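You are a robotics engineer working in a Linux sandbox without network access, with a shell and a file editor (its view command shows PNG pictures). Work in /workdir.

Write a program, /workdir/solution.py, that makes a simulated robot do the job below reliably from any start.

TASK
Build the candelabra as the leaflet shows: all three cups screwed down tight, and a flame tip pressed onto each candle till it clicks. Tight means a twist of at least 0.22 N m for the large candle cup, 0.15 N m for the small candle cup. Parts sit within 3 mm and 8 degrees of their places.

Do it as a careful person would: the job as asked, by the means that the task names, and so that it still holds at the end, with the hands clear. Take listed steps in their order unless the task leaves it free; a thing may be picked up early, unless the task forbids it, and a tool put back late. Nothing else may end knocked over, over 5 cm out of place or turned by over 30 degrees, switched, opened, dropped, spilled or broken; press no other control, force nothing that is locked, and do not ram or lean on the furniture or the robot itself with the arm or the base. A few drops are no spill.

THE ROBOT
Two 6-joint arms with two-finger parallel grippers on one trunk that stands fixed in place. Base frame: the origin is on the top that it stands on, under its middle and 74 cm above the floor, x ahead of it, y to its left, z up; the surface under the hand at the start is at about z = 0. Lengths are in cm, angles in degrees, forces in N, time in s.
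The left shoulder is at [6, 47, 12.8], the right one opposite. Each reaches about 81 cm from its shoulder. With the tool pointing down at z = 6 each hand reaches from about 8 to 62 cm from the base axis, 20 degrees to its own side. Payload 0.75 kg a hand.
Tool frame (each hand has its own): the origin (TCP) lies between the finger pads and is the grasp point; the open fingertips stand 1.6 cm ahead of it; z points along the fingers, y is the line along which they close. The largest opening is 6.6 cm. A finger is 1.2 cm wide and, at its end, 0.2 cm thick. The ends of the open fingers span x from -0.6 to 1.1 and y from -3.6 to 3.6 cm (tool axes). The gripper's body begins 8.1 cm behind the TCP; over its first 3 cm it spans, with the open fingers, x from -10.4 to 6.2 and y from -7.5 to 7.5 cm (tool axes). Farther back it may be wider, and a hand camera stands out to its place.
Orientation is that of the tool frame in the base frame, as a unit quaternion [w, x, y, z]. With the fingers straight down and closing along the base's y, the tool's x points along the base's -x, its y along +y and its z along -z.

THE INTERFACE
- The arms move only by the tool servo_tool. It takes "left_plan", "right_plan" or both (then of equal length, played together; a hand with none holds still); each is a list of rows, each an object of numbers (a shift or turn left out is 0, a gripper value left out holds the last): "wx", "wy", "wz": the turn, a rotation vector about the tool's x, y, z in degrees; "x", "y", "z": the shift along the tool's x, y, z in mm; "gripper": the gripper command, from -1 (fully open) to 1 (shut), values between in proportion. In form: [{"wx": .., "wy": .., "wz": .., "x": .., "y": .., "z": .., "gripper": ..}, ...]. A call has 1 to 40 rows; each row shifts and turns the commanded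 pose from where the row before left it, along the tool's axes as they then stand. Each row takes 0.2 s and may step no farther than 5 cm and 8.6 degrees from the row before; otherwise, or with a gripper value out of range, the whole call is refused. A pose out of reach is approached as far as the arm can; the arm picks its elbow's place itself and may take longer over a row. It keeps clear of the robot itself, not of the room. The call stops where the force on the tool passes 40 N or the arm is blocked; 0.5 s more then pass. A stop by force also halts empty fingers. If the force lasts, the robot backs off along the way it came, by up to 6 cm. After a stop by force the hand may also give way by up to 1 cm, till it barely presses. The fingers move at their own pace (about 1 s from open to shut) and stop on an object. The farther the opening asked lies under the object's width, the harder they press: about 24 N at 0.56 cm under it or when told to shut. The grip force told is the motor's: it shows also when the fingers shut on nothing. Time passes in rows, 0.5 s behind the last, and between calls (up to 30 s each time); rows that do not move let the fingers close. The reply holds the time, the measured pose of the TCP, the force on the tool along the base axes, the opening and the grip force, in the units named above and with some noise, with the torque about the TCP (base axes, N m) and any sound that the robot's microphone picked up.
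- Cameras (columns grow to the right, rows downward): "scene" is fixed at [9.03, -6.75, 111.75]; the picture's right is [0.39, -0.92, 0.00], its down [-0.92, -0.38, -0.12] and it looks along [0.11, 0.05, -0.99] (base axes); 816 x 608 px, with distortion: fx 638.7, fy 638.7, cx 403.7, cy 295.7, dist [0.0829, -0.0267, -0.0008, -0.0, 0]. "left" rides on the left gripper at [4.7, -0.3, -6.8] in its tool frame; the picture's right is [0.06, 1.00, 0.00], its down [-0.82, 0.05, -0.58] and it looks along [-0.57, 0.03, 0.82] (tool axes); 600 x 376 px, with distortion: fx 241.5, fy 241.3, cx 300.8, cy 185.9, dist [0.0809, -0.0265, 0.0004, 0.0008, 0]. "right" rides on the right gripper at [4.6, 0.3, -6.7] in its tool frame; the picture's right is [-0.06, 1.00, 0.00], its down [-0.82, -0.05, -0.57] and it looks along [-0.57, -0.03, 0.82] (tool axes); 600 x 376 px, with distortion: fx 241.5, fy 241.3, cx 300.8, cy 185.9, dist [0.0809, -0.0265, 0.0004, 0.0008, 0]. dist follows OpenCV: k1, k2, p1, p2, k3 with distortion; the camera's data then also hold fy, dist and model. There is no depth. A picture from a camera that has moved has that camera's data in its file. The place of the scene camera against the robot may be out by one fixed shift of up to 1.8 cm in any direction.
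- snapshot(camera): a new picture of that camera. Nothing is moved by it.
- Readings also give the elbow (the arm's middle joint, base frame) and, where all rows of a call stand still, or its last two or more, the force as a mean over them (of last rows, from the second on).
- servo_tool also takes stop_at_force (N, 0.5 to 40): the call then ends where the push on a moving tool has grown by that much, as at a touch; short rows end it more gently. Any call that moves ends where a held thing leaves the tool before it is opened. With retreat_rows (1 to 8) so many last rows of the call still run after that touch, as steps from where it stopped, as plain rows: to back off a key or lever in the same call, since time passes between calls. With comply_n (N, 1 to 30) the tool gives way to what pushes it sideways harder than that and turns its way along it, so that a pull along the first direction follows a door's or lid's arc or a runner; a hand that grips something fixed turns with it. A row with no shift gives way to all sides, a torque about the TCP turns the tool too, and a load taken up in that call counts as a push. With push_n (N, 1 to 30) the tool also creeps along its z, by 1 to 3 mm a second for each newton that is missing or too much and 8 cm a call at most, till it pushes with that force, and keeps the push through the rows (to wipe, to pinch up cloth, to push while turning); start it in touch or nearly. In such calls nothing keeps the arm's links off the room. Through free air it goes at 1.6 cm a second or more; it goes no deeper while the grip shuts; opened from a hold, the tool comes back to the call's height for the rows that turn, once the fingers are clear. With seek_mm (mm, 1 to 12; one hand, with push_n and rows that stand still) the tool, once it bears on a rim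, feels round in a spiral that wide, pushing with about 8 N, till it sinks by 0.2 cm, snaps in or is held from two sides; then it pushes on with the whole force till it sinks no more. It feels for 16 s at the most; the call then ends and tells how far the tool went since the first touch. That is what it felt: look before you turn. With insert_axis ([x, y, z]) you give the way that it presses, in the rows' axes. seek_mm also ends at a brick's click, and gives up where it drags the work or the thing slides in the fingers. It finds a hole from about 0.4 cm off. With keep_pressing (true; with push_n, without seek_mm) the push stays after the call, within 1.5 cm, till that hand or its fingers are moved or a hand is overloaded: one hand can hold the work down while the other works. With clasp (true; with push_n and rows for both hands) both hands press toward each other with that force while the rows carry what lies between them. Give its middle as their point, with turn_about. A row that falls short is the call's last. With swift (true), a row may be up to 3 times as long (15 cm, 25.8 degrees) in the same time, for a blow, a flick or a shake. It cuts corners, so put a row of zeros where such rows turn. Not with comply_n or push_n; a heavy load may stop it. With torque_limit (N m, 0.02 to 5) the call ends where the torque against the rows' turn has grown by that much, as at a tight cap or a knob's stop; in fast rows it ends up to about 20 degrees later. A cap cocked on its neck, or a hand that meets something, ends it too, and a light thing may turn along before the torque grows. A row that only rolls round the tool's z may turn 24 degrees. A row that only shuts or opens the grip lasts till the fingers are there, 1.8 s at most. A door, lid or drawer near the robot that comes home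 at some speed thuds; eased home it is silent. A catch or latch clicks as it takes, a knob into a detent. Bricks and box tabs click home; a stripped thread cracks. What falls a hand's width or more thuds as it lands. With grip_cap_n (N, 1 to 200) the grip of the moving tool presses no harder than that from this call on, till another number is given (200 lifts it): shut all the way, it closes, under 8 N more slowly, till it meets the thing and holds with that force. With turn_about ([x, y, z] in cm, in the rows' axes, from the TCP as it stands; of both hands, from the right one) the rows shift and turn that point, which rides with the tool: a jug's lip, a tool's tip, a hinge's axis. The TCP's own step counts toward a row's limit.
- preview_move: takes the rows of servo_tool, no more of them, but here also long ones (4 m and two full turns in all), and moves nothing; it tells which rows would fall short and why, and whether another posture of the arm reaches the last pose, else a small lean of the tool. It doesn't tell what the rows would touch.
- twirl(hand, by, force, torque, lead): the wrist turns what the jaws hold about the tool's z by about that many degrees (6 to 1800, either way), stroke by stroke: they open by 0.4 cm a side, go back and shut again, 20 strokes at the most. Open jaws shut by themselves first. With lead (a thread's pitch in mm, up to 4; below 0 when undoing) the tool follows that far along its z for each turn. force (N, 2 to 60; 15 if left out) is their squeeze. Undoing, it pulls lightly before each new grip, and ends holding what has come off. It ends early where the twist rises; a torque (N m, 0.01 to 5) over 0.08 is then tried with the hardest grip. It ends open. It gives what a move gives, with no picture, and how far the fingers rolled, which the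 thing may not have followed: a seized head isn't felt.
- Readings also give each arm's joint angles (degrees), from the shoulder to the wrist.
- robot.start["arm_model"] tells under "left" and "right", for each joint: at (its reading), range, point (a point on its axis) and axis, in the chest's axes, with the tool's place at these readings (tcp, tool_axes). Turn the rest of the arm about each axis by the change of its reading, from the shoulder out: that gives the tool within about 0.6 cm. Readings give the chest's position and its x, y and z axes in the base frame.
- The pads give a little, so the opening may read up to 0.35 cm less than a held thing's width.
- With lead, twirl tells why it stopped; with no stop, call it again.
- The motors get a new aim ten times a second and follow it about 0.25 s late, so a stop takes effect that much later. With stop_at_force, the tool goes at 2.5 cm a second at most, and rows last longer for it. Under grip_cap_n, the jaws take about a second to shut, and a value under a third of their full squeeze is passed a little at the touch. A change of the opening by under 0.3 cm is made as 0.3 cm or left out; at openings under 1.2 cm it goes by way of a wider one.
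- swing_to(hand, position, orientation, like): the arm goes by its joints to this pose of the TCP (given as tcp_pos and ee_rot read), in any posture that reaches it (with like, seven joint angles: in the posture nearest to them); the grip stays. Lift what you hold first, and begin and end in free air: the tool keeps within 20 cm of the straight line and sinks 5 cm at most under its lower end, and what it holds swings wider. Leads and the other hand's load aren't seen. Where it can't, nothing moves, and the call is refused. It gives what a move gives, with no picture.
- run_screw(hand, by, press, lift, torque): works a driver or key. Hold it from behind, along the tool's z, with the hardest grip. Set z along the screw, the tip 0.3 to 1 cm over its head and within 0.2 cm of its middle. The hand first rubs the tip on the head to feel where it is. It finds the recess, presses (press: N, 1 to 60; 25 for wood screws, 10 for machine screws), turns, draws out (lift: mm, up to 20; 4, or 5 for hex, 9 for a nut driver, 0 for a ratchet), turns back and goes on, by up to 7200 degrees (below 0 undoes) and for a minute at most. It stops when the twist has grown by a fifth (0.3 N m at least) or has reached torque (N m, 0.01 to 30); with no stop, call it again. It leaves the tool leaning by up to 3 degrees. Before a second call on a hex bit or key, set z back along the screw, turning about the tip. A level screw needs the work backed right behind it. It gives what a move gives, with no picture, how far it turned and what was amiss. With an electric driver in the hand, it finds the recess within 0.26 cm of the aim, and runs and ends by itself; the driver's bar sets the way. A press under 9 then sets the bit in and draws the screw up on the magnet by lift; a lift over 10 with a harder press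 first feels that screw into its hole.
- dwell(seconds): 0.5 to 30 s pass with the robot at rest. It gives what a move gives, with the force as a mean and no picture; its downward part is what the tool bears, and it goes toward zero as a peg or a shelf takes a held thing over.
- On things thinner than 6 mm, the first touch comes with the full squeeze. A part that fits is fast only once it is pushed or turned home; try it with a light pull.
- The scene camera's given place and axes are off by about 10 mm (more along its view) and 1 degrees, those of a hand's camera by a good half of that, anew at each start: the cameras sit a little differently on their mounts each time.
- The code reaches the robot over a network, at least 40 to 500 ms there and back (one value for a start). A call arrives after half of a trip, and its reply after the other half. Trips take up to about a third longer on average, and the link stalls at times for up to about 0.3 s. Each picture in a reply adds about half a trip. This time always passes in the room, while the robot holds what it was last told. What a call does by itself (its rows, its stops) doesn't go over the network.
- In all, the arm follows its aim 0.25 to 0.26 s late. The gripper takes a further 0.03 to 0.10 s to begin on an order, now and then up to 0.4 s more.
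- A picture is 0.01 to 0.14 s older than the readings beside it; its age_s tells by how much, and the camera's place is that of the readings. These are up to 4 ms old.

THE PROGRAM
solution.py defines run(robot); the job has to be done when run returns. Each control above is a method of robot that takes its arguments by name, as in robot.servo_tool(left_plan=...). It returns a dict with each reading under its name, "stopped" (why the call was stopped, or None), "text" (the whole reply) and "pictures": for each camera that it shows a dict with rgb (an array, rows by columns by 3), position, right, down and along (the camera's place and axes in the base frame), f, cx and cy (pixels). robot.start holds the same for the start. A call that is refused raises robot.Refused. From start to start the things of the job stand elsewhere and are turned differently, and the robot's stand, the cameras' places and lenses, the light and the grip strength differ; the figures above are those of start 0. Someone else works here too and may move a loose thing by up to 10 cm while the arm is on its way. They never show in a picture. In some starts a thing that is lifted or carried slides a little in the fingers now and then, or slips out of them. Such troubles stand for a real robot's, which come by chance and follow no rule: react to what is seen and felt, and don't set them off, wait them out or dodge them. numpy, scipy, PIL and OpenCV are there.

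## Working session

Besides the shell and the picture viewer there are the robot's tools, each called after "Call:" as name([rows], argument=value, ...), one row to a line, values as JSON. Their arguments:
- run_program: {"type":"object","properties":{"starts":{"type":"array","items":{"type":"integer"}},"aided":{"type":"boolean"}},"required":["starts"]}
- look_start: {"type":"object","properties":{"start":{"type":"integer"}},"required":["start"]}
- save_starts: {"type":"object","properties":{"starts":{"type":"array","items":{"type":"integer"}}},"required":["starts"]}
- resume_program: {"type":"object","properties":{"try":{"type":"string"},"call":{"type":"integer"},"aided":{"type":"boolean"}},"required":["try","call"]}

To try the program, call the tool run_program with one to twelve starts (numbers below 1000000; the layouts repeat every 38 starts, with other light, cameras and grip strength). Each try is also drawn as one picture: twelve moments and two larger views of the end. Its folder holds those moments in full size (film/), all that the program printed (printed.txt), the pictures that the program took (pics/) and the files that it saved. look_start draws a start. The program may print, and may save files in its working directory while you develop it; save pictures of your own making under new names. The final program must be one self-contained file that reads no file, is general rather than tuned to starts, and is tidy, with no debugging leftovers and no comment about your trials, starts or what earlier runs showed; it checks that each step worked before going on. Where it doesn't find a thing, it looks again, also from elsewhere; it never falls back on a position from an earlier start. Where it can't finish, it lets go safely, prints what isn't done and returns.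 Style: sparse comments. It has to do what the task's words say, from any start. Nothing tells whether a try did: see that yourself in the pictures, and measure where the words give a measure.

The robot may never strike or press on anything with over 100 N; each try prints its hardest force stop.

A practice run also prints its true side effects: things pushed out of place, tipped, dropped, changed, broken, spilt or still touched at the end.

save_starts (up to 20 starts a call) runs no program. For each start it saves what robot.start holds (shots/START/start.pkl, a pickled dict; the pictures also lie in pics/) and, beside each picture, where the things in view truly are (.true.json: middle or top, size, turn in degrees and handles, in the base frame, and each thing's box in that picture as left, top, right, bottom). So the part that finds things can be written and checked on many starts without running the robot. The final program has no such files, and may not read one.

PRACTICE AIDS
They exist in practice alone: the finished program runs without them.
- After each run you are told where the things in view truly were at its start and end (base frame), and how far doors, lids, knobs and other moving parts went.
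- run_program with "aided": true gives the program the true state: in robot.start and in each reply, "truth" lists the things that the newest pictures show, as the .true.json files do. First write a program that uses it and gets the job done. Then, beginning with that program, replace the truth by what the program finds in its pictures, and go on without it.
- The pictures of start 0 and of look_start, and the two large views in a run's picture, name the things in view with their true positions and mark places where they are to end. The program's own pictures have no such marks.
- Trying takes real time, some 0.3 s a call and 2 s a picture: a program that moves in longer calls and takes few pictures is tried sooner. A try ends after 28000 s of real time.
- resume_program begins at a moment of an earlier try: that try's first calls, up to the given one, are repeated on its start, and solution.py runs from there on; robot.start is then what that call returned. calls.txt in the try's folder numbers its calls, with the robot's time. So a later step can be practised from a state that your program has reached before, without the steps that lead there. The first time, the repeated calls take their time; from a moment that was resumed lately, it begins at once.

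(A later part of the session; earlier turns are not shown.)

```bash
cd /workdir && cat src/e_arm.py src/j_skills.py
```

```text
# ---------------------------------------------------------------- the arms

AXES = (Z, Y, Y, Z, Y, Z)
LINKS = [shift(v) for v in (0, 0, (6, 0, 30), (0, 0, 30), 0, 0)]
HAND = shift((0, 0, 20))
LIMITS = np.array([[-175, -104, 2, -175, -105, -175], [175, 70, 178, 175, 126, 175]])
FRICTION = np.array([0.35, 0.8, 0.6, 0.4, 0.3, 0.6])
SWAYS = 1.8 * unit(corners(*[range(-2, 3)] * 3))


class Trouble(Exception):
    """A step did not work out."""


def forward(q, count=6):
    T = np.eye(4)
    for link, axis, angle in zip(LINKS[:count], AXES, q):
        T = T @ link @ turn(axis * angle)
    return T @ HAND if count == 6 else T


def backward(T):
    """Joint angles, with the wrist bent either way, for a tool pose seen from the shoulder."""
    (x, y, z), upper = (T[:3, 3] - 20 * T[:3, 2]).tolist(), math.hypot(6, 30)
    bend = (x * x + y * y + z * z - upper ** 2 - 900) / (60 * upper)
    if abs(bend) > 1:
        return []
    bend, lean, swing = math.acos(bend), math.atan2(6, 30), math.atan2(y, x)
    rise = math.atan2(math.hypot(x, y), z) - math.atan2(30 * math.sin(bend), upper + 30 * math.cos(bend))
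    c, s, u, v = math.cos(swing), math.sin(swing), math.cos(rise + bend), math.sin(rise + bend)
    M = (np.array([[c * u, s * u, -v], [-s, c, 0], [c * v, s * v, u]]) @ T[:3, :3]).tolist()
    wrist = math.atan2(M[1][2], M[0][2]), math.atan2(math.hypot(M[0][2], M[1][2]), M[2][2]), math.atan2(M[2][1], -M[2][0])
    *q, a, b, c = map(math.degrees, (swing, rise - lean, bend + lean, *wrist))
    return [np.array([*q, a, b, c]), np.array([*q, wrap(a + 180), -b, wrap(c + 180)])]


def wiggle(lean):
    """Rotation vectors that lean something once round the vertical."""
    return np.vstack([0 * X, ring(lean, 0, 0.8 * lean), lean * X, 0 * X])


def nearest(options, q):
    return min(options, key=lambda other: abs(other - q).sum(), default=None)


class Link:
    """The line to the robot, with its latest readings."""

    def __init__(self, robot):
        self.robot, self.readings, self.clicks = robot, robot.start, 0

    def call(self, name, **arguments):
        try:
            reply = getattr(self.robot, name)(**arguments)
        except self.robot.Refused as refusal:
            raise Trouble(f'{name} was refused: {refusal}') from refusal
        if 'left_tcp_pos' in reply:
            self.readings = reply
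        self.clicks += any(sound in str(reply.get('heard')) for sound in ('click', 'snap'))
        return reply


class Arm:
    """One arm. 'Read' poses are the robot's own; all others are corrected by the calibration."""

    def __init__(self, link, name, side):
        self.link, self.name, self.side = link, name, side
        self.shoulder = shift((6, 47 * side, 12.8))
        self.base = Var(self.shoulder, (0.5, 0.3, 0.1), 0.5)
        self.offsets = [Var(np.eye(4), 0, 2 * axis) for axis in AXES]
        self.mount = Var(inv(self.read) @ told_pose(link.readings['pictures'][name]), 0.6, 0.3)
        self.correction = np.zeros(6)
        self.held = self.hold = self.table = self.last_sight = None
        self.way_out = []
        self.radius = 51  # Farther out than this the shoulder can hold the foot, but not raise it.
        self.forget_aim()

    @property
    def read(self):
        w, x, y, z = self.link.readings[self.name + '_ee_rot']
        T = shift(self.link.readings[self.name + '_tcp_pos'])
        T[:3, :3] = Rotation.from_quat([x, y, z, w]).as_matrix()
        return T

    @property
    def joints(self):
        mirror = -self.side
        return np.delete(self.link.readings[self.name + '_joint angles'], 2) * [mirror, 1, 1, mirror, 1, mirror]

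    @property
    def opening(self):
        return self.link.readings[self.name + '_gripper_width']

    @property
    def torque(self):
        return self.link.readings[self.name + '_wrist_torque'][2]

    @property
    def pose(self):
        return resolve(self.chain())[0]

    @property
    def laden(self):
        return self.held is not None and self.held.kind == 'foot'

    def span(self, point):
        return norm(point[:2] - self.shoulder[:2, 3])

    def chain(self):
        q, links = self.joints, [self.base]
        for link, axis, angle, offset in zip(LINKS, AXES, q, self.offsets):
            links += [link @ turn(axis * angle), offset]
        return links + [HAND @ inv(self.shoulder @ forward(q)) @ self.read]

    def calibration(self):
        return [self.base, self.mount, *self.offsets]

    def adopt_calibration(self):
        self.correction = np.array([twist(offset.T)[3:] @ axis for offset, axis in zip(self.offsets, AXES)])

    def frame(self, q, count=6):
        return self.base.T @ forward(q + self.correction, count)

    def solutions(self, T, margin=4):
        options = [q - self.correction for q in backward(inv(self.base.T) @ T)]
        return [q for q in options if q[2] > 20 and np.minimum(q - LIMITS[0], LIMITS[1] - q).min() > margin]

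    def posture(self, T, like):
        q = nearest(self.solutions(T, 1), like)
        if q is None or abs(q - like).max() > 70:
            raise Trouble(f'the {self.name} arm does not reach that far')
        return q

    def lead(self, q):
        """The motors' aim that holds the joints at q against the weight."""
        return q - [0, 0.025 * np.hypot(*forward(q, 4)[:2, 3]), 0.55, 0, 0, 0] - self.laden * np.array([0, 1.2, 1, 0, 1, 0])

    def forget_aim(self):
        self.aim = self.shoulder @ forward(self.lead(self.joints))

    def play(self, aims, **options):
        """Sends the motors' aim through these read poses. False if the robot stopped short."""
        steps = [twist(inv(A) @ B) * [10, 10, 10, 1, 1, 1] for A, B in zip([self.aim] + aims, aims)]
        rows = [dict(zip(('x', 'y', 'z', 'wx', 'wy', 'wz'), map(float, step))) for step in steps]
        for k in range(0, len(rows), 40):
            reply = self.link.call('servo_tool', **{self.name + '_plan': rows[k:k + 40]}, **options)
            if reply['stopped']:
                self.forget_aim()
                if 'left the tool' in reply['stopped']:
                    raise Trouble(f'the {self.name} hand lost its load')
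                return False
        self.aim = aims[-1]
        return True

    def travel(self, goal):
        """Moves the joints straight to goal. False if they came to rest elsewhere."""
        q, lead = self.lead(self.joints), self.lead(goal)
        if q[4] * goal[4] < 0:
            self.swing(lead)
            return abs(self.joints - goal).max() < 8
        tracked = nearest(backward(inv(self.shoulder) @ self.aim), q)
        if tracked is not None and abs(tracked - q).max() < 5:
            q = q + np.clip(tracked - q, -FRICTION, FRICTION)
        self.aim = self.shoulder @ forward(q)
        dense = [forward(q + (lead - q) * t) for t in np.linspace(0, 1, 9)]
        pace = max(max(norm(d[:3]) / 4, norm(d[3:]) / 7.5) for d in (twist(inv(A) @ B) for A, B in zip(dense, dense[1:])))
        count = int((3 if self.laden else 1) * max(8 * pace, abs(lead - q).max() / 10)) + 1
        shares = np.r_[0.35, np.arange(1, count), count - 0.35, count, count] / count
        if not self.play([self.shoulder @ forward(q + (lead - q) * t) for t in shares]):
            self.radius -= 4 * self.laden
            raise Trouble('the arm met something on its way')
        note('travel', self, goal)
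        return abs(self.joints - goal).max() < 8

    def swing(self, q):
        T = self.shoulder @ forward(q)
        like = np.insert(q * [-self.side, 1, 1, -self.side, 1, -self.side], 2, 0)
        orientation = np.roll(Rotation.from_matrix(T[:3, :3]).as_quat(), 1)
        self.link.call('swing_to', hand=self.name, position=T[:3, 3].tolist(), orientation=orientation.tolist(), like=like.tolist())
        self.aim = T
        note('travel', self, q, 1)

    def push(self, shift_by, turn_by=np.zeros(3), pace=2.0, **options):
        """Shifts and turns the aim by so much, in base axes."""
        q = self.joints
        back = (self.shoulder @ forward(q) @ inv(self.frame(q)))[:3, :3]
        goal = placed(turn(back @ turn_by) @ self.aim, self.aim[:3, 3] + back @ shift_by)
        count = int(max(norm(shift_by) / pace, norm(turn_by) / 7)) + 1
        return self.play([blend(self.aim, goal, (k + 1) / count) for k in range(count)], **options)

    def error(self, goal, point=np.zeros(3)):
        """The shift that a point in tool axes still has to make, and the tool's turn, in base axes."""
        now = self.pose
        return apply(goal, point) - apply(now, point), twist(goal @ inv(now))[3:]

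    def slide(self, goal, within=0.3, pace=2.0):
        """Goes straight to a pose nearby."""
        for _ in range(4):
            gap, angle = self.error(goal)
            if norm(gap) > 12 or norm(angle) > 30:
                raise Trouble('the hand is not where it should be')
            if norm(gap) < within and norm(angle) < 1:
                return
            if not self.push(gap, angle, pace):
                raise Trouble('the hand met something')

    def sway(self, goal, way, point):
        """A turn per cm of approach that keeps every joint moving, so that none sticks and lags."""
        centre = shift(apply(goal, point))
        moves = [np.eye(4), shift(-way)] + [centre @ turn(axis) @ inv(centre) for axis in (X, Y, Z)]
        postures = [nearest(self.solutions(M @ goal, -20), self.joints) for M in moves]
        if any(q is None for q in postures):
            return np.zeros(3)
        rates = np.array(postures[1:]) - postures[0]
        return SWAYS[abs(rates[0] + SWAYS @ rates[1:])[:, :5].min(1).argmax()]

    def creep(self, goal, way, distances, point=np.zeros(3), free=0.0, give=0.3, sway=np.zeros(3), leak=0.0):
        """Closes in on goal along a way, in steps that keep a point of the tool on its line.

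        Nearer than free, it stops where the tool falls behind by give. Returns the distance left.
        """
        due = self.error(goal, point)[0] @ way
        for count, distance in enumerate(distances):
            gap, angle = self.error(goal, point)
            left, gain = gap @ way, 0.8 if count < 3 else 0.55
            if due <= free and left - due > give:
                return left
            ahead = due - distance + (left - due) * (gain if due > free else leak)
            angle = 0.5 * gain * (angle + sway * due) + sway * (distance - due)
            swing = np.cross(np.radians(angle), self.pose[:3, :3] @ point)
            if not self.push(gain * (gap - left * way) + ahead * way - swing, angle, 0.5):
                raise Trouble('the hand met something')
            note('creep', self, goal, point, way, distance)
            due = distance
        return self.error(goal, point)[0] @ way

    def feel(self, goal, point):
        """Shoves a point of the tool, which bears on a rim, about goal until it sinks in."""
        start = self.error(goal, point)[0][2]
        for _ in range(8):
            gap, angle = self.error(goal, point)
            note('creep', self, goal, point, -Z, 9)
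            if gap[2] > start + 0.2:
                return
            swing = np.cross(np.radians(0.2 * angle), self.pose[:3, :3] @ point)
            self.push(0.15 * unit(gap * [1, 1, 0]) - swing, 0.2 * angle, 0.05)

    def rock(self, point, lean):
        """Rocks the tool once round, about a point in its axes."""
        pivot = shift(apply(self.aim, point))
        self.play([pivot @ turn(v) @ inv(pivot) @ self.aim for v in wiggle(lean)[1:]])

    def press(self, way, force, turns, **options):
        """Lets the robot push along a way with this force, through rows that turn the tool by so much in base axes."""
        axes = self.pose[:3, :3]
        rows = [dict(zip(('wx', 'wy', 'wz'), step)) for step in (turns @ axes).tolist()]
        reply = self.link.call('servo_tool', **{self.name + '_plan': rows}, push_n=force, insert_axis=(way @ axes).tolist(), **options)
        self.forget_aim()
        return reply

    def roll(self, angle, pace, sink=0.0, **options):
        """Turns the last joint alone, by pace a row."""
        shares = np.linspace(0, 1, int(abs(angle) / pace) + 2)[1:]
        return self.play([self.aim @ turn(Z * angle * t) @ shift(Z * sink * t) for t in shares], **options)

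    def grip(self, opening, force=200):
        if abs(opening - self.opening) < 0.1:
            return
        plan = [{'gripper': float(np.clip(1 - 2 * opening / WIDEST, -1, 1))}]
        self.link.call('servo_tool', **{self.name + '_plan': plan}, grip_cap_n=force)

    def look(self):
        """A new picture, and the chain to the hand as it stood then."""
        picture = self.link.call('snapshot', camera=self.name)['pictures'][self.name]
        hand = self.chain() + [Var(np.eye(4), 0.08, 0.15)]
        sight = Sight(picture, hand + [self.mount], [Body(fingers(self.opening), hand, 0.06)])
        sight.arm, sight.hand, self.last_sight = self, hand, sight
        return sight

    def imagine(self, T, blockers=()):
        """The camera's view if the tool stood at T."""
        view = copy.copy(self.last_sight)
        view.chain = [T, self.mount]
        view.bodies = [Body(fingers(self.opening), [T], 0.2), *blockers]
        if self.held:
            view.bodies.append(Body(SHAPES[self.held.kind], [T, self.hold], 0.2))
        return view

    def body(self):
        return Body(fingers(self.opening) + HOUSING, self.chain(), 0.15)

    def bodies(self):
        forearm = Body(turned(Hull(corners(*FOREARM[0]))), [self.frame(self.joints, 3)], 0.15)
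        return [self.body(), forearm] + ([Body(SHAPES[self.held.kind], [self.pose, self.hold], 0)] if self.held else [])

    def holds(self, part):
        return abs(self.opening - GRIPS[part.style].width) < 0.5

    def hold_links(self, swing):
        grip = shift(GRIPS[self.held.style].point)
        point = shift((self.hold @ grip)[:3, 3])
        spin = {'hub': 3 * Z, 'arm': (0, swing / 2, 3), 'bend': (swing + 3, 2, 0)}.get(self.held.style, 0)
        return [Var(point, 0.3, (1, swing, 1)), Var(inv(point) @ self.hold @ grip, 0, spin), inv(grip)]

    def load(self):
        return apply(self.hold, CLOUDS[self.held.kind]) if self.held else None

    def cloud(self):
        forearm = np.vstack([ring(4, z, 2.5) for z in np.arange(-4, 33, 2.5)])
        points = np.vstack([apply(T, hull.cloud) for hull, T in self.body().shapes])
        if self.held:
            points = np.vstack([points, self.load()])
        return thinned(np.vstack([apply(self.pose, points), apply(self.frame(self.joints, 3), forearm)]), 0.8)


def told_pose(picture):
    u, _, v = np.linalg.svd(np.column_stack([picture['right'], picture['down'], picture['along']]))
    T = shift(picture['position'])
    T[:3, :3] = u @ v
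    return T
# ---------------------------------------------------------------- looking at, taking and holding parts

VIEWS = [pointing(heading, tilt, roll) @ shift(-far * Z) for heading in range(0, 360, 20) for tilt in (0, 15, 30, 45, 60, 75)
         for roll in (0, 60, 120, -120, -60) for far in (6, 10, 15, 21)]
WAIST = 12
SLIDES = corners(np.linspace(-0.8, 0.8, 41), [0], np.linspace(-0.8, 0.8, 41)).reshape(41, 41, 3)


def level(T):
    """The link that carries the candelabra at its waist, set upright on the table."""
    return shift((*T[:2, 3], WAIST)) @ turn(Z * bearing(T[:, 0]))


class Hands(Bench):
    def vantage(self, arm, patch, avoid=(), unlike=None, margin=2.0, slant=55):
        """A posture with a clear, slanting view of some points, and with another bearing than the eye unlike."""
        point, space = patch.mean(0), self.space(arm, *avoid)
        blockers = [part.body(0) for part in self.near(point, 10)] + self.other(arm).bodies()
        options, best = [], (np.inf, None)
        for T in shift(point) @ VIEWS:
            ray = (T @ arm.mount.T)[:3, 3] - point
            cost = ((between(ray, Z) - slant) / 15) ** 2 + norm(ray) / 4
            if unlike is not None:
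                cost += 6 * np.cos(np.radians(bearing(ray) - bearing(unlike - point))) ** 2
            options += [(cost + strain(q) + 3 * (q[4] < 0) + abs(q - arm.joints).sum() / 100, T, q) for q in arm.solutions(T)]
        for cost, T, q in sorted(options, key=first):
            if cost > best[0]:
                break
            if space.room(q) > margin:
                best = min(best, (cost + 12 * (1 - arm.imagine(T, blockers).sees(patch).mean()), q), key=first)
        if best[1] is None:
            raise Trouble(f'the {arm.name} hand finds no place to look from')
        return best[1]

    def resight(self, arm, part, steady=True):
        """Looks at a part before taking it. Returns its pose as this arm will meet it."""
        sight, before, expected = self.look(arm), part.pose, part.centre
        if part in self.work:
            self.gauge(arm, [sight], expected)
            return part.pose
        slack, others = sight.hand[-1], self.near(expected, 8, part)

        def fitted(pose, reaches):
            part.lay(pose, steady)
            slack.T = slack.prior
            with spreads([slack], 2):
                return settle(part, [sight], reaches, others), part.chain, slack.T

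        fits = [fitted(before, CLOSE)]
        if 0.1 < fits[0][0] < 0.65:
            rough, body, slack.T = part.pose, part.body(), slack.prior
            slides = sight.showing([body]).scan(body, SLIDES[..., [0, 2, 1]], 4)
            fits += [fitted(shift(slide) @ rough, CLOSE[5:]) for slide in slides]
        score, part.chain, slack.T = max(fits, key=first)
        note('resight', part.kind, score, sight, part)
        if score < 0.45:
            self.parts.remove(part)
            raise Trouble(f'the {part.kind} is not where it was')
        felt = resolve(sight.hand[:-1])[0] @ inv(resolve(sight.hand)[0]) @ part.pose
        part.ground()
        if norm(part.centre - expected) > 1.2:
            raise Trouble(f'the {part.kind} has moved')
        return felt

    def take(self, plan, part):
        arm = plan.arm
        self.focus, part.style = part.centre, plan.style
        self.rest(self.other(arm))
        arm.grip(WIDEST)
        self.go(arm, arm.posture(part.pose @ plan.grip @ shift(-STANDOFF * Z), plan.pick))
        arm.way_out = [arm.pose]
        self.failed.append(part.pose @ plan.grip)
        for distances in ((4.5, 3), (2, 1.2, 0.6, 0.2, 0, 0, 0)):
            goal = self.resight(arm, part) @ plan.grip
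            arm.grip(gape(plan.style))
            left = arm.creep(goal, goal[:3, 2], distances, Z, free=0, give=0.8)
        note('reached', left, arm.error(goal))
        if left > 0.5:
            raise Trouble(f'the fingers do not get round the {part.kind}')
        arm.grip(0)
        if not arm.holds(part):
            raise Trouble(f'the fingers missed the {part.kind}')
        arm.held, arm.hold, arm.way_out = part, shift(left * Z) @ inv(plan.grip), []
        self.failed.pop()

    def lift(self, arm):
        arm.creep(shift(4 * Z) @ arm.pose, Z, (3.7, 3.3, 2.7, 1.5, 0))
        self.check_hold(arm)

    def check_hold(self, arm, sight=None):
        """Measures how the part sits in the fingers; it may have slid, or swung about their line of closing."""
        sight, shapes, axes, before = sight or self.look(arm), SHAPES[arm.held.kind], arm.pose[:3, :3], arm.hold

        def slides(scale):
            body = Body(shapes, sight.hand + [before])
            return sight.showing([body]).scan(body, scale * SLIDES @ axes.T, 4) @ axes

        def fitted(slide, swing, reaches, doubt):
            links = arm.hold_links(swing)
            links[0].T = links[0].T @ shift(slide)
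            view = sight.showing([Body(shapes, sight.hand + links)])
            score = Fit([view], reaches).score() - doubt
            note('hold', arm, score, view, twist(inv(links[0].prior) @ links[0].T), swing)
            return score, resolve(links)[0], norm(slide)

        fits = [fitted(slide, 1, CLOSE[4:], 0.05 * norm(slide)) for slide in [0 * Z, *slides(1)]]
        fits += [fitted(0 * Z, swing, (25, 20, 16) + CLOSE, doubt) for swing, doubt in ((1, 0.04), (20, 0.06))]
        if max(map(first, fits)) < 0.4:
            fits += [fitted(slide, 10, CLOSE[2:], 0.15) for slide in slides(3.5)]
        score, hold, slid = max(fits, key=first)
        arm.hold = hold if score > 0.3 else before
        if not arm.holds(arm.held) or score < 0.3 or slid > 1.3:
            raise Trouble(f'the {arm.held.kind} slipped in the fingers')

    def viewpoints(self, arm, hover, point):
        """Two tool poses near hover from which the camera sees a point past the part that it holds."""
        space, patch, options = self.space(arm), point + ring(0.7, 0, 0.8), []
        for offset in np.vstack([ring(2, 0, 1.5), ring(3.5, 0.5, 2.3), ring(5, 1, 2.6)]):
            T = shift(offset) @ hover
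            view, q = arm.imagine(T), nearest(arm.solutions(T), arm.joints)
            if q is not None and abs(q - arm.joints).max() < 40 and min(space.gaps(T)) > 0.7:
                seen = view.sees(patch) & view.inside(view.project(patch), 25)
                options.append((seen.mean() - 0.03 * norm(offset) - 0.1 * strain(q), T, point - view.pose[:3, 3]))
        pairs = [(a[0] + b[0] + min(between(a[2], b[2]), 25) / 25, a[1], b[1]) for a, b in itertools.combinations(options, 2)]
        for _, A, B in sorted(pairs, key=first)[::-1]:
            if all(min(space.gaps(blend(P, Q, t))) > 0.6 for P, Q in ((hover, A), (A, B), (B, hover)) for t in (0.33, 0.67)):
                return A, B
        return [hover]

    def gauge(self, arm, sights, point, doubtful=None):
        """Fits the work, and the part held, to some sights, as this arm meets them. Tells how well each part shows."""
        work = {part: part.body() for part in self.standing() if part in self.work}
        links, views = arm.hold_links(1) if arm.held else [], []
        footing = self.work[0].chain[0]
        footing.prior = level(footing.T)
        for sight in sights:
            hand, reach = (sight.hand, 3) if sight.arm is arm else (sights[0].hand, 99)
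            held = [Body(SHAPES[arm.held.kind], hand + links, reach=reach)] if links else []
            views.append(sight.showing([*work.values(), *held]))
        with spreads([s.hand[-1] for s in sights], 3), spreads([s.hand[-1] for s in sights if s.arm is arm], 0.03):
            fit = Fit(views, CLOSE)
        note('gauge', arm, fit, views, self.work[0], point, links, work)
        if fit.score(*(work[part] for part in self.near(point, 5, doubtful) if part in work)) < 0.3:
            footing.T = level(self.site)
            raise Trouble('the candelabra is not where it was')
        if links:
            arm.hold = resolve(links)[0]
        self.site = shift(-WAIST * Z) @ level(footing.T)
        return {part: fit.score(body) for part, body in work.items()}

    def locate(self, sights, reach):
        """Finds the candelabra anew after it may have slid by up to reach, and spun."""
        footing = self.work[0].chain[0]

        def skin(parts):
            return [thinned(apply(inv(footing.T) @ part.pose, SKINS[part.kind]), 1.0) for part in parts if part.kind in SKINS]

        def vote(points, moves, known):
            poses = np.array([shift(v) @ level(footing.T) @ turn(Z * angle) for v, angle in moves])
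            cloud = np.einsum('nij,mj->nmi', poses[:, :3, :3], np.vstack(points)) + poses[:, None, :3, 3]
            worth = sum(sample(brass_votes(sight, known), sight.project(cloud)).mean(1) for sight in sights)
            footing.T = poses[(worth - [0.01 * norm(v) + 0.003 * abs(angle) for v, angle in moves]).argmax()]

        column = [ring(5.8, 0.6 - WAIST, 1), ring(3.5, 1.8 - WAIST, 1.5), *skin(self.work[:7])]
        for span, step in ((reach, 1), (0.75, 0.25)):
            vote(column, [(v, 0) for v in corners(*[np.arange(-span, span + 0.1, step)] * 2, [0])], self.loose())
        if len(self.work) > 7:
            vote(skin(self.work[7:]), [(0 * Z, angle) for angle in range(-40, 41, 2)], self.loose() + self.work[:7])
        sights = best_views(sights, footing.T[:3, 3] - 4 * Z, 3) or sights
        self.gauge(sights[0].arm, sights, footing.T[:3, 3])
        if 3 < len(self.work) <= 7:
            footing.T = footing.T @ turn(Z * socket_bearing(self.work[3].pose, sights))
            self.gauge(sights[0].arm, sights, footing.T[:3, 3])

    def overlook(self, arm):
        """Looks at the whole candelabra."""
        hub = self.work[3].pose
        patch = np.vstack([corners((-SOCKET, SOCKET), (-0.3, 0.3), [2.9]), ring(4, -7.5, 6), corners((-8, 8), [0], [7.5])])
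        self.go(arm, self.vantage(arm, apply(hub, patch), margin=3.5))
        arm.grip(WIDEST)
        self.locate([self.look(arm)], 3)

    def lower(self, arm, target, heights, free, give=0.3, leak=0.0):
        """Lowers the held part toward a pose, through these heights over it. Returns the height reached."""
        return arm.creep(target @ inv(arm.hold), -Z, heights, arm.hold[:3, 3], free, give, leak=leak)

    def release(self, arm, back=4.0):
        arm.grip(gape(arm.held.style, 1.0))
        arm.held, arm.way_out = None, []
        goal = arm.pose @ shift(-back * Z)
        arm.creep(goal, -goal[:3, 2], np.linspace(back, 0, 5)[1:])
```

```bash
cd /workdir && cat src/k_fetch.py src/i_grasp.py; cat dev/harness.py | head -150
```

```text
# ---------------------------------------------------------------- bringing parts within reach, and finding them again

SPOTS = corners(range(10, 46, 2), range(-40, 40, 2), [0])


def laid(kind, spot, attitudes, spins=SPINS):
    """Poses of a part on the table at a spot, in these attitudes."""
    centred = [placed(T, 0) @ shift(-CENTRES[kind]) for T in attitudes]
    return [shift(spot - Z * apply(T, CLOUDS[kind])[:, 2].min()) @ spin @ T for T in centred for spin in spins]


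def resting(kind, spot):
    """The ways in which a part may be left at a spot on the table."""
    if kind == 'arm':
        return laid(kind, spot, LYING, SPINS[::2])
    return laid(kind, spot, [np.eye(4)])


def footprint(site):
    """The table under the finished candelabra."""
    return apply(site, np.vstack([ring(6, 0, 1), ring(3, 0, 1), ring(2.5, 0, 1) + 8 * X, ring(2.5, 0, 1) - 8 * X, 0 * Z]))


def cheapest(choosers, pose, seat, limit=25.0):
    plan = None
    for chooser in choosers:
        if chooser.style in seat.styles:
            plan = chooser.best(pose, seat, plan.cost if plan else limit) or plan
    return plan


class Fetcher(Hands):
    def choosers(self, part):
        points, styles = self.obstacles(part), [part.kind] + ['bend'] * (part.kind == 'arm')
        return [Chooser(arm, part.kind, style, points, self.failed) for style in styles for arm in self.arms]

    def free_spots(self, part, near, count):
        """Open places on the table, spread out, the best first."""
        size, taken = np.ptp(CLOUDS[part.kind][:, 0]) / 2, self.obstacles(part)
        if part.kind != 'foot':
            taken = np.vstack([taken, footprint(self.site)])
        room = cKDTree(taken[:, :2]).query(SPOTS[:, :2])[0] - size
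        cost, spots = norm(SPOTS - near, axis=1) / 8 + 12 / room.clip(0.1, 8), []
        for spot in SPOTS[cost.argsort()][:(room > 2.5).sum()]:
            if all(norm(spot - other) > 6 for other in spots):
                spots.append(spot)
        return spots[:count]

    def relay(self, part, pose, choosers, seat, limit, tried=()):
        """A plan that takes a part from a pose to a new spot, from where it can be taken to its seat."""
        best = None
        for spot in self.free_spots(part, self.site[:3, 3] * [1, 0, 0], 8):
            poses = resting(part.kind, spot)
            if any(norm(spot - old) < 3 for old in tried):
                continue
            for group in [[T] for T in poses] if part.kind == 'arm' else [poses]:
                second = cheapest(choosers, group[0], seat, min(limit, 12))
                opener = second and cheapest(choosers, pose, Seat(group), limit - second.cost)
                if opener:
                    best, limit = opener, opener.cost + second.cost
            if best and limit < 9:
                break
        return best

    def fetch(self, parts, seat):
        """Takes one of these parts in a hand that can bring it to the seat."""
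        tried = []
        for _ in range(6):
            options = []
            for part in parts:
                choosers = self.choosers(part)
                plan = cheapest(choosers, part.pose, seat)
                options.append((plan.cost if plan else 28 + norm(part.centre - self.site[:3, 3]) / 99, plan, part, choosers))
            for cost, plan, part, choosers in sorted(options, key=lambda option: (self.misses(option[2]) // 2, option[0])):
                awkward = cost > (12 if tried else 8)
                detour = self.relay(part, part.pose, choosers, seat, cost - 3, tried) if awkward else None
                if not (plan or detour):
                    detour = self.upending(part, choosers) or self.shifting(part, choosers, seat)
                if detour or plan:
                    break
            else:
                self.make_room(part)
                continue
            note('plan', part, detour or plan, not detour)
            self.take(detour or plan, part)
            self.lift((detour or plan).arm)
            if not detour:
                return plan
            self.set_down(detour)
            parts, tried = [part], tried + [part.centre * [1, 1, 0]]
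        raise Trouble(f'the {part.kind} does not come within reach')

    def upending(self, part, choosers):
        """A plan that lays a part that is upside down on its side; a pan then topples upright."""
        best, lean = None, 78 if 'pan' in part.kind else 90
        for spot in self.free_spots(part, part.centre * [1, 1, 0], 6) if part.pose[2, 2] < -0.5 and part.kind != 'arm' else []:
            seat = Seat(laid(part.kind, spot, [turn(Y * lean)]), 4, 1, (130, 135, 140), [0])
            for spin in SPINS:
                if plan := cheapest(choosers, part.pose @ spin, seat, best.cost if best else 25):
                    best, plan.grip, plan.pose = plan, spin @ plan.grip, plan.pose @ inv(spin)
        return best

    def shifting(self, part, choosers, seat):
        """A plan that moves a part, lying as it does, to where it can be got further."""
        tilts = TILTS + (90, 100, 115, 125, 140) if part.pose[2, 2] > -0.5 else (150, 165, 180)
        for spot in self.free_spots(part, np.array([28, 0, 0]), 6):
            for T in laid(part.kind, spot, [part.pose], SPINS[::3]):
                plan = cheapest(choosers, part.pose, Seat([T], tilts=tilts))
                if plan and (T[2, 2] < -0.5 or cheapest(choosers, T, seat, 10) or self.relay(part, T, choosers, seat, 12)):
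                    return plan
        return None

    def make_room(self, part):
        """Moves the nearest loose thing away from a part that the fingers cannot get round."""
        self.focus = apply(part.pose, GRIPS[part.kind].point)
        others = self.near(self.focus, GRIPS[part.kind].width / 2 + 7, part, *self.work)
        if not others:
            self.parts.remove(part)
            raise Trouble(f'neither hand can take the {part.kind} to its place')
        self.put_aside(min(others, key=lambda other: norm(other.centre - self.focus)))

    def set_down(self, plan):
        arm, part = plan.arm, plan.arm.held
        self.focus = plan.pose[:3, 3]
        self.go(arm, arm.posture(shift((3 + plan.fall) * Z) @ plan.pose @ inv(arm.hold), plan.put))
        with contextlib.suppress(Trouble):
            self.check_hold(arm)
        if arm.laden:
            plan.pose = placed(plan.pose, (arm.pose @ arm.hold)[:3, 3] * [1, 1, 0])
        self.lower(arm, shift(plan.fall * Z) @ plan.pose, (2.2, 1.5, 1, 0.6, 0.3, 0.1, -0.1, -0.3), 0.5, 0.25)
        part.lay(placed(plan.pose, [*(arm.pose @ arm.hold)[:2, 3], plan.pose[2, 3]]))
        self.release(arm)
        self.resight(arm, part, False)

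    def put_aside(self, part, arm=None):
        """Moves a part, from the table or from this arm's hand, to a free spot."""
        choosers = [c for c in self.choosers(part) if arm is None or (c.arm, c.style) == (arm, part.style)]
        pose = arm.pose @ arm.hold if arm else part.pose
        spots = self.free_spots(part, pose[:3, 3] * [1, 1, 0], 12)
        for poses in [resting(part.kind, spot) for spot in spots] + [laid(part.kind, spot, [part.pose]) for spot in spots]:
            plan = cheapest(choosers, pose, Seat(poses, 4, 1, grips=arm and [(0, inv(arm.hold))]), 14)
            if plan:
                note('plan', part, plan, 'aside')
                if arm is None:
                    self.take(plan, part)
                    self.lift(plan.arm)
                return self.set_down(plan)
        raise Trouble(f'there is no free spot for the {part.kind}')

    def review(self, sights):
        if self.work and best_views(sights, self.work[0].centre):
            with contextlib.suppress(Trouble):
                self.locate(sights, 11)
        self.revise(sights, True)

    def search(self, kind=None):
        """Looks the table over, from where the trouble was outward, till nothing of this kind is missing."""
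        sights = []
        for arm in self.arms[::1 if self.focus[1] > 0 else -1]:
            self.rest(self.other(arm))
            arm.grip(WIDEST)
            space = self.space(arm)
            stations = [q for q in (station(arm, *view) for view in SURVEY) if space.room(q) > 2.5]
            stations.sort(key=lambda q: -self.prospect(arm.imagine(arm.frame(q))))
            for group in (stations[:3], self.lookouts(arm), stations[3:]):
                for q in group:
                    self.go(arm, q)
                    sights.append(self.look(arm))
                self.review(sights)
                if not any(kind in (None, other) for other in self.missing()):
                    return

    def lookouts(self, arm):
        """Postures that show the table round the foot, where the stations' view is blocked."""
        for point in self.work[0].pose[:3, 3] + ring(9, 1, 10) if self.work else []:
            with contextlib.suppress(Trouble):
                yield self.vantage(arm, point + ring(3.5, 0, 3), margin=6, slant=30)

    def prospect(self, view):
        """How well a view shows the table round the trouble."""
        patch = self.focus * [1, 1, 0] + np.vstack([ring(2, 0, 2), ring(8, 0, 5)])
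        return view.sees(patch).mean() / norm(view.pose[:3, 3] - patch.mean(0))
# ---------------------------------------------------------------- choosing how to hold a part

# Per style of grip: the point between the pads, the width there, how far the fingertips pass it, their best tilt from
# the axis there, the headings that they may tilt to, and that axis. A candle arm can also be moved about by its bend.
Grip = collections.namedtuple('Grip', 'point width depth tilt headings axes', defaults=[range(0, 360, 15), np.eye(4)])
GRIPS = {'foot': Grip(17 * Z, 0.78, 0.9, 30), 'vase': Grip(2.5 * Z, 3.76, 0.7, 45), 'bead': Grip(1.05 * Z, 3.2, 0.5, 30),
         'hub': Grip(1.6 * Z, 5.4, 0.7, 30), 'upper column': Grip(3.3 * Z, 2.1, 0.7, 30),
         'large pan': Grip(0.78 * Z, 5.8, 0.4, 20), 'small pan': Grip(0.78 * Z, 4.6, 0.4, 20),
         'large cup': Grip(2.4 * Z, 3.3, 0.8, 0), 'small cup': Grip(2.4 * Z, 2.7, 0.8, 0),
         'candle': Grip(3.9 * Z, 2.0, 0.6, 25), 'flame': Grip(1.1 * Z, 1.5, 0.6, 20),
         'arm': Grip(STUD * X + 4.69 * Z, 1.8, 0.4, 60, [*range(64, 125, 15), *range(-124, -63, 15)]),
         'bend': Grip(4.05 * X + 2.95 * Z, 0.76, 0.3, 80, (90, -90), turn(90 * Y))}
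TILTS = (0, 15, 25, 35, 45, 55, 65, 80)
SPINS = [turn(Z * angle) for angle in range(0, 360, 15)]
STANDOFF = 6
# Balls round the robot's stands, from which it keeps its hands out: middle and radius.
GUARDS = np.array([(6, 47, 4.8, 12), (6, -47, 4.8, 12), (0, 0, 4.8, 8)])


@functools.cache
def grasp(style, heading, tilt, roll):
    """The tool's pose in the part's frame."""
    point, width, depth, _, _, axes = GRIPS[style]
    pad = np.array([0.3 * (tilt > 0), 0, 1.6 - (depth if tilt < 40 else min(depth, max(0.3, width / 2 - 0.5)))])
    if tilt > 125 and not point[0]:
        point, pad = Z * min(point[2] + 0.7 * depth, CLOUDS[style][:, 2].max() - 0.15), np.array([0.85 if roll else -0.2, 0, 1.6])
    return shift(point) @ axes @ pointing(heading, tilt, roll) @ shift(-pad)


def gape(style, extra=None):
    return min(WIDEST, GRIPS[style].width + (extra or (1.4 if style == 'arm' else 2.2)))


class Seat:
    """Where a part may go: poses that are all equally good, and from how high it has to come down to them."""

    def __init__(self, poses, rise=3.0, fall=0.0, tilts=TILTS, headings=None, grips=None, styles=GRIPS):
        self.poses, self.rise, self.fall = poses, rise, fall
        self.tilts, self.headings, self.grips, self.styles = tilts, headings, grips, styles


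class Plan:
    def __init__(self, cost, chooser, grip, pick, pose, put, fall):
        self.cost, self.arm, self.style = cost, chooser.arm, chooser.style
        self.grip, self.pick, self.pose, self.put, self.fall = grip, pick, pose, put, fall


class Chooser:
    """Finds the best way for one arm to take a part and bring it to a seat."""

    def __init__(self, arm, kind, style, points, failed):
        self.arm, self.kind, self.style, self.failed, self.memory = arm, kind, style, failed, {}
        self.open = Space(arm, points, gape(style))
        self.narrow = Space(arm, points, gape(style, 1.0))
        self.itself = Space(arm, CLOUDS[kind] + 50 * Z, gape(style))

    def recall(self, method, T, *more, guess=None):
        """A method's answer for a pose, worked out once; or, till then, the guess if one is given."""
        key = (method.__name__, *more, (T.round(2) + 0.0).tobytes())
        if key not in self.memory and guess is None:
            self.memory[key] = method(T, *more)
        return self.memory.get(key, guess)

    def posture(self, T, rise):
        """The strain and the joints for a tool pose, with room to draw back and to rise."""
        options = []
        for q in self.arm.solutions(T) if T[2, 2] < 0.1 else []:
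            near = [nearest(self.arm.solutions(P), q) for P in (T @ shift(-STANDOFF * Z), shift(rise * Z) @ T)]
            if all(p is not None and p[4] * q[4] > 0 and abs(p - q).max() < 45 for p in near):
                leverage = (self.kind == 'foot') * (max(0, 95 - q[2]) / 15) ** 2
                options.append((max(map(strain, near + [q])) + 3 * (q[4] < 0) + (q[3] / 100) ** 2 + leverage, q))
        return min(options, key=first, default=(np.inf, None))

    def crowding(self, space, poses, q):
        least = np.full(2, 9.0)
        for T in poses:
            least = np.minimum(least, space.gaps(T))
            if least[0] < 0.12 or least[1] < 0.6:
                return np.inf
        if space.forearm_gap(q) < 1.5:
            return np.inf
        intrusion = (GUARDS[:, 3] - norm(apply(poses[0], space.extremes)[:, None] - GUARDS[:, :3], axis=2)).max()
        return 0.4 / (least[0] + 0.3) + 1.5 / (least[1] + 0.3) + 4 * max(0, intrusion)

    def fits(self, grip):
        return all(min(self.itself.gaps(shift(50 * Z) @ grip @ shift(-d * Z))) > 0.15 for d in (0, 1.5, 3))

    def taking(self, T):
        poses = [T @ shift(-d * Z) for d in (0, 2, 4, STANDOFF)] + [shift(4 * Z) @ T]
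        repeats = sum(norm(twist(inv(T) @ F) * [10, 10, 10, 1, 1, 1]) < 45 for F in self.failed)
        return 3 * repeats + self.crowding(self.open, poses, self.recall(self.posture, T, 4)[1])

    def putting(self, T, rise, most):
        """The crowding on the way down, and how far the part has to be left to slide by itself."""
        q = self.recall(self.posture, T, rise)[1]
        for fall in np.arange(most % 1, most + 0.1, 1.0):
            low = shift(fall * Z) @ T
            poses = [low @ shift(-d * Z) for d in (0, 2, 4)] + [shift(h * Z) @ T for h in np.arange(fall + 2, rise, 2.5)]
            cost = self.crowding(self.narrow, poses, q)
            if cost < np.inf:
                return cost + 0.6 * fall, fall
        return np.inf, 0

    def best(self, pose, seat, limit=25.0):
        """The best plan from where the part lies; where the seat names grips, it is in the hand already."""
        rise, grips, pairs, style = seat.rise, seat.grips, [], GRIPS[self.style]
        for tilt, grip in grips or [(tilt, grasp(self.style, heading, tilt, roll)) for tilt in seat.tilts
                                    for heading in seat.headings or style.headings for roll in (0, 180)]:
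            goals = [goal for goal in seat.poses
                     if self.recall(self.putting, goal @ grip, rise, seat.fall, guess=(0, 0))[0] < limit
                     and self.recall(self.posture, goal @ grip, rise, guess=(0, 0))[0] < limit]
            if goals and self.recall(self.taking, pose @ grip, guess=0) < limit:
                skew = ((min(tilt, 180 - tilt) - style.tilt) / 25) ** 2 + 3 * (self.style != self.kind)
                cost = 0 if grips else 0.6 * self.recall(self.posture, pose @ grip, 4)[0] + skew
                pairs += [(cost + self.recall(self.posture, goal @ grip, rise)[0], grip, goal) for goal in goals if cost < limit]
        plan = None
        for cost, grip, goal in sorted(pairs, key=first):
            if cost + 0.5 > limit:
                break
            if not grips and self.recall(self.putting, goal @ grip, rise, seat.fall, guess=(0, 0))[0] < limit:
                cost += self.recall(self.taking, pose @ grip) if self.recall(self.fits, grip) else np.inf
            if cost < limit:
                pick, put = self.recall(self.posture, pose @ grip, 4)[1], self.recall(self.posture, goal @ grip, rise)[1]
                extra, fall = self.recall(self.putting, goal @ grip, rise, seat.fall)
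                if self.kind == 'foot' and self.arm.span(pose[:3, 3]) > self.arm.radius:
                    extra += 3 * max(0, (self.arm.joints if grips else pick)[1] - put[1])
                if cost + extra < limit:
                    limit = cost + extra
                    plan = Plan(limit, self, grip, pick, goal, put, fall)
        return plan
import sys; sys.path.insert(0,'/workdir/dev')
from core import *
import resource,core,traceback,io
LOG=[]; STATE=dict(truth=None,n=0,k=0,keep=True); DBG=open('debug.txt','w',buffering=1)
def dbg(*a): print(f"#{STATE['n']}",*[round(float(x),2) if isinstance(x,(float,np.floating)) else x for x in a],file=DBG)
_call=Link.call
def call(self,name,**k):
    r=_call(self,name,**k); STATE['n']+=1
    if r.get('truth'): STATE['truth']=r['truth']
    if r['stopped']: dbg('STOP',name,r['stopped'])
    for key in r:
        if 'sound' in key or 'heard' in key: dbg('SOUND',key,r[key])
    STATE['last']=r
    if name=='snapshot' and STATE['keep']: LOG.append(dict(n=STATE['n'],cam=k['camera'],pic=r['pictures'][k['camera']],state={a:b for a,b in self.readings.items() if a not in('pictures','text','truth')},truth=r.get('truth')))
    return r
Link.call=call
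def save(robot): pickle.dump(dict(start=robot.start,log=LOG),open('log.pkl','wb'))
def pic(name,ims):
    sheet(ims,min(3,len(ims)),f"n{STATE['n']:04d}_{name.replace(' ','_')}.jpg")
def truth(kind,near=None):
    T=[t for t in STATE['truth'] or [] if KIND.get(t['name'])==kind]
    if near is not None: T.sort(key=lambda t:norm(t['centre']-near))
    return [(t['centre'],t['yaw'],t.get('tilt')) for t in T]
def dump(tag,views):
    if any(k in tag for k in STATE.get('dump',())):
        with open(f"v{STATE['n']:04d}_{tag.replace(' ','_')}.pkl",'wb') as f: Packer(f).dump(views)
def note(what,*a):
    if what=='resight':
        kind,score,sight,part=a; dump('see_'+kind,[sight.showing([part.body()])]); dbg(what,kind,score,part.centre,'tilt',between(part.pose[:3,2],Z),truth(kind,part.centre)[:1]); pic('see_'+kind,[overlay(sight,[part.body()],k=1,box=(0,0,600,376))])
    elif what=='hold':
        arm,score,view,d,swing=a; H=STATE.setdefault('holds',[]); H.append((score,d,overlay(view,k=1.5,box=(0,0,600,376)),view))
        if swing>1:
            best=max(H,key=first); dbg(what,arm.held.kind,np.array([h[0] for h in H]),'open',arm.opening,best[1]); pic('hold_'+arm.held.kind,[best[2]]); dump('hold_'+arm.held.kind,[best[3]]); H.clear()
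    elif what=='gauge':
        arm,fit,views,host,point,links,work=a
        dbg(what,' '.join(f'{p.kind[:1]}{p.kind[6:7]}{fit.score(b)*100:.0f}' for p,b in work.items()),'foot',twist(inv(host.chain[0].prior)@host.chain[0].T),*(['held',[round(float(fit.score(v.bodies[-1])),2) for v in views],twist(inv(links[0].prior)@links[0].T),'doubt',10*fit.doubt(host.chain,views[0].hand+links,point)] if links else []))
        dump('gauge_'+(arm.held.kind if links else 'work'),views); pic('gauge_'+(arm.held.kind if links else 'work'),[overlay(v,k=1.5,box=(0,0,600,376)) for v in views])
    elif what=='travel':
        if abs(a[0].joints-a[1]).max()>4: dbg('TRAVEL',len(a)>2,a[0].joints,a[1])
    elif what=='creep':
        arm,goal,point,way,d=a
        if STATE.get('creep') is True or (arm.held and arm.held.kind in STATE.get('creep',()) and arm.way_out and way[2]<-.6):
            gap,ang=arm.error(goal,point); l=gap@way; dbg('  c',d,l,(10*(gap-l*way))[:2].round(1),ang.round(1),arm.link.readings[arm.name+'_force'][2])
    elif what=='plan':
        part,p,direct=a; dbg('PLAN',part.kind,part.centre,p.arm.name,p.style,direct,'cost',p.cost,'tilt',between(-p.grip[:3,2],Z),'fall',p.fall,p.pose[:3,3],p.pick.round() if p.pick is not None else None,p.put.round())
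    elif what=='entered':
        arm,d=a; dbg(what,d,truth(arm.held.kind,arm.pose[:3,3])[:1],truth('foot'))
    elif what=='confirm':
        part,score,e=a; dbg('CONFIRM',part.kind,score,e,part.centre,truth(part.kind,part.centre)[:1],truth('foot'))
    elif what=='braced':
        arm,c,T,q=a; dbg(what,arm.name,c,q.round(),'tilt',between(T[:3,2],-Z),'err',*arm.error(T,1.6*Z),arm.link.readings[arm.name+'_force'],truth('foot'))
    elif what=='fine': arm,n=a; dbg('  f',arm.joints[5],arm.torque,n,[t[1:] for t in truth(arm.held.kind,arm.pose[:3,3])[:1]+truth('foot')+truth('hub')])
    elif what=='reply': brief(a[0])
    elif what=='checkpoint':
        if a[1]=='survey':
            save(a[0].link.robot); LOG.clear(); STATE['keep']=False; dbg('SURVEY missing',a[0].missing(),[(p.kind,p.centre) for p in a[0].parts if p.kind in ('foot','arm')])
        checkpoint(a[0],'survey' if a[1]=='survey' else str(len(a[0].work)-1))
    elif what=='trouble': dbg('TROUBLE',a[1],'|',' < '.join(f.name for f in traceback.extract_tb(a[1].__traceback__)[::-1]))
    elif what=='found':
        dbg('FOUND',[(*f,truth(f[0],f[1])[:1]) for f in a[0]],'missing',a[1]); dump('found',a[2][-8:]) if STATE.get('lost',0)<4 and (a[0] or a[1]) and len(a[2])!=22 else 0; STATE['lost']=STATE.get('lost',0)+bool(a[0] or a[1]); pic('found',[overlay(s,[p.body() for p in a[3]],k=1,box=(0,0,600,376)) for s in a[2][-6:]])
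    elif what=='bundle': dbg(what,[round(sum(h for s,b,h,n in a[0].hits if s.arm.name==nm)/sum(n for s,b,h,n in a[0].hits if s.arm.name==nm),2) for nm in('left','right')])
    elif what=='review':
        if a[1]<.55: dbg(what,*a)
    else: dbg(what,*a)
core.note=note
def checkpoint(b,name):
    b.link.call('dwell',seconds=.5); link=b.link; r=link.robot; rd=link.readings; link.robot=None; link.readings={k:v for k,v in rd.items() if k!='pictures'}
    pickle.dump((b,STATE['n']),open(f'ck_{name}.pkl','wb')); link.robot=r; link.readings=rd; dbg('CHECKPOINT',name,'cpu',time.process_time(),'t',rd['time'],time.strftime('%H:%M'),'MB',resource.getrusage(0).ru_maxrss//1024)
def restore(robot,path):
    b,STATE['n']=pickle.load(open('/workdir/runs/'+path,'rb')); b.link.robot=robot; b.link.readings=robot.start; STATE['truth']=robot.start.get('truth'); b.__class__=Builder
    if b.work and b.work[0].chain[1][2,3]==-15:
        v=b.work[0].chain[0]; v.T=v.prior=v.T@shift(-3*Z); v.spread=np.array([.4,.4,.15,.5,.5,2]); b.work[0].chain[1][2,3]=-12; b.site=shift(-12*Z)@level(v.T)
        if len(b.work)>3: h=b.work[3].chain[-1]; h.spread[5]=0; h.prior=placed(aligned(h.T,Z),h.prior[:3,3])
    b.__dict__.setdefault('failed',[]); b.__dict__.setdefault('bulk',b.fixed[b.fixed[:,2]>RACK])
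    for p in b.parts: p.__dict__.setdefault('fast',False); p.__dict__.setdefault('style',p.kind)
    for a in b.arms: a.__dict__.setdefault('radius',51)
    return b
_route=Space.route
def route(self,goal,*a,**k):
    t=time.process_time()
    try: return _route(self,goal,*a,**k)
    except Trouble:
        link=self.arm.link; r=link.robot; link.robot=None; pickle.dump((self,goal),open(f"route_{STATE['n']}.pkl",'wb')); link.robot=r; raise
    finally:
        if time.process_time()-t>3: dbg('slow route',time.process_time()-t)
Space.route=route
def brief(r,*more):
    dbg('REPLY',r['stopped'],{k:v for k,v in r.items() if not k.startswith(('left_','right_','chest')) and 'joints allow' not in k and k not in('text','truth','pictures','stopped')},*[(k,r[k]) for k in more])

def build(b,first=0,last=18):
    for n in range(first,last+1):
        b.attempt(b.fit,n) if n else b.attempt(b.prepare)
        checkpoint(b,str(n))
class Timeout(BaseException): pass
def deadline(seconds):
    import signal
    def bang(*a): raise Timeout()
    try: signal.signal(signal.SIGALRM,bang); signal.alarm(int(seconds))
    except ValueError: dbg('no alarm')
    STATE['until']=time.time()+seconds
_call2=Link.call
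def call2(self,name,**k):
    if time.time()>STATE.get('until',1e99): raise Timeout()
    return _call2(self,name,**k)
Link.call=call2
```

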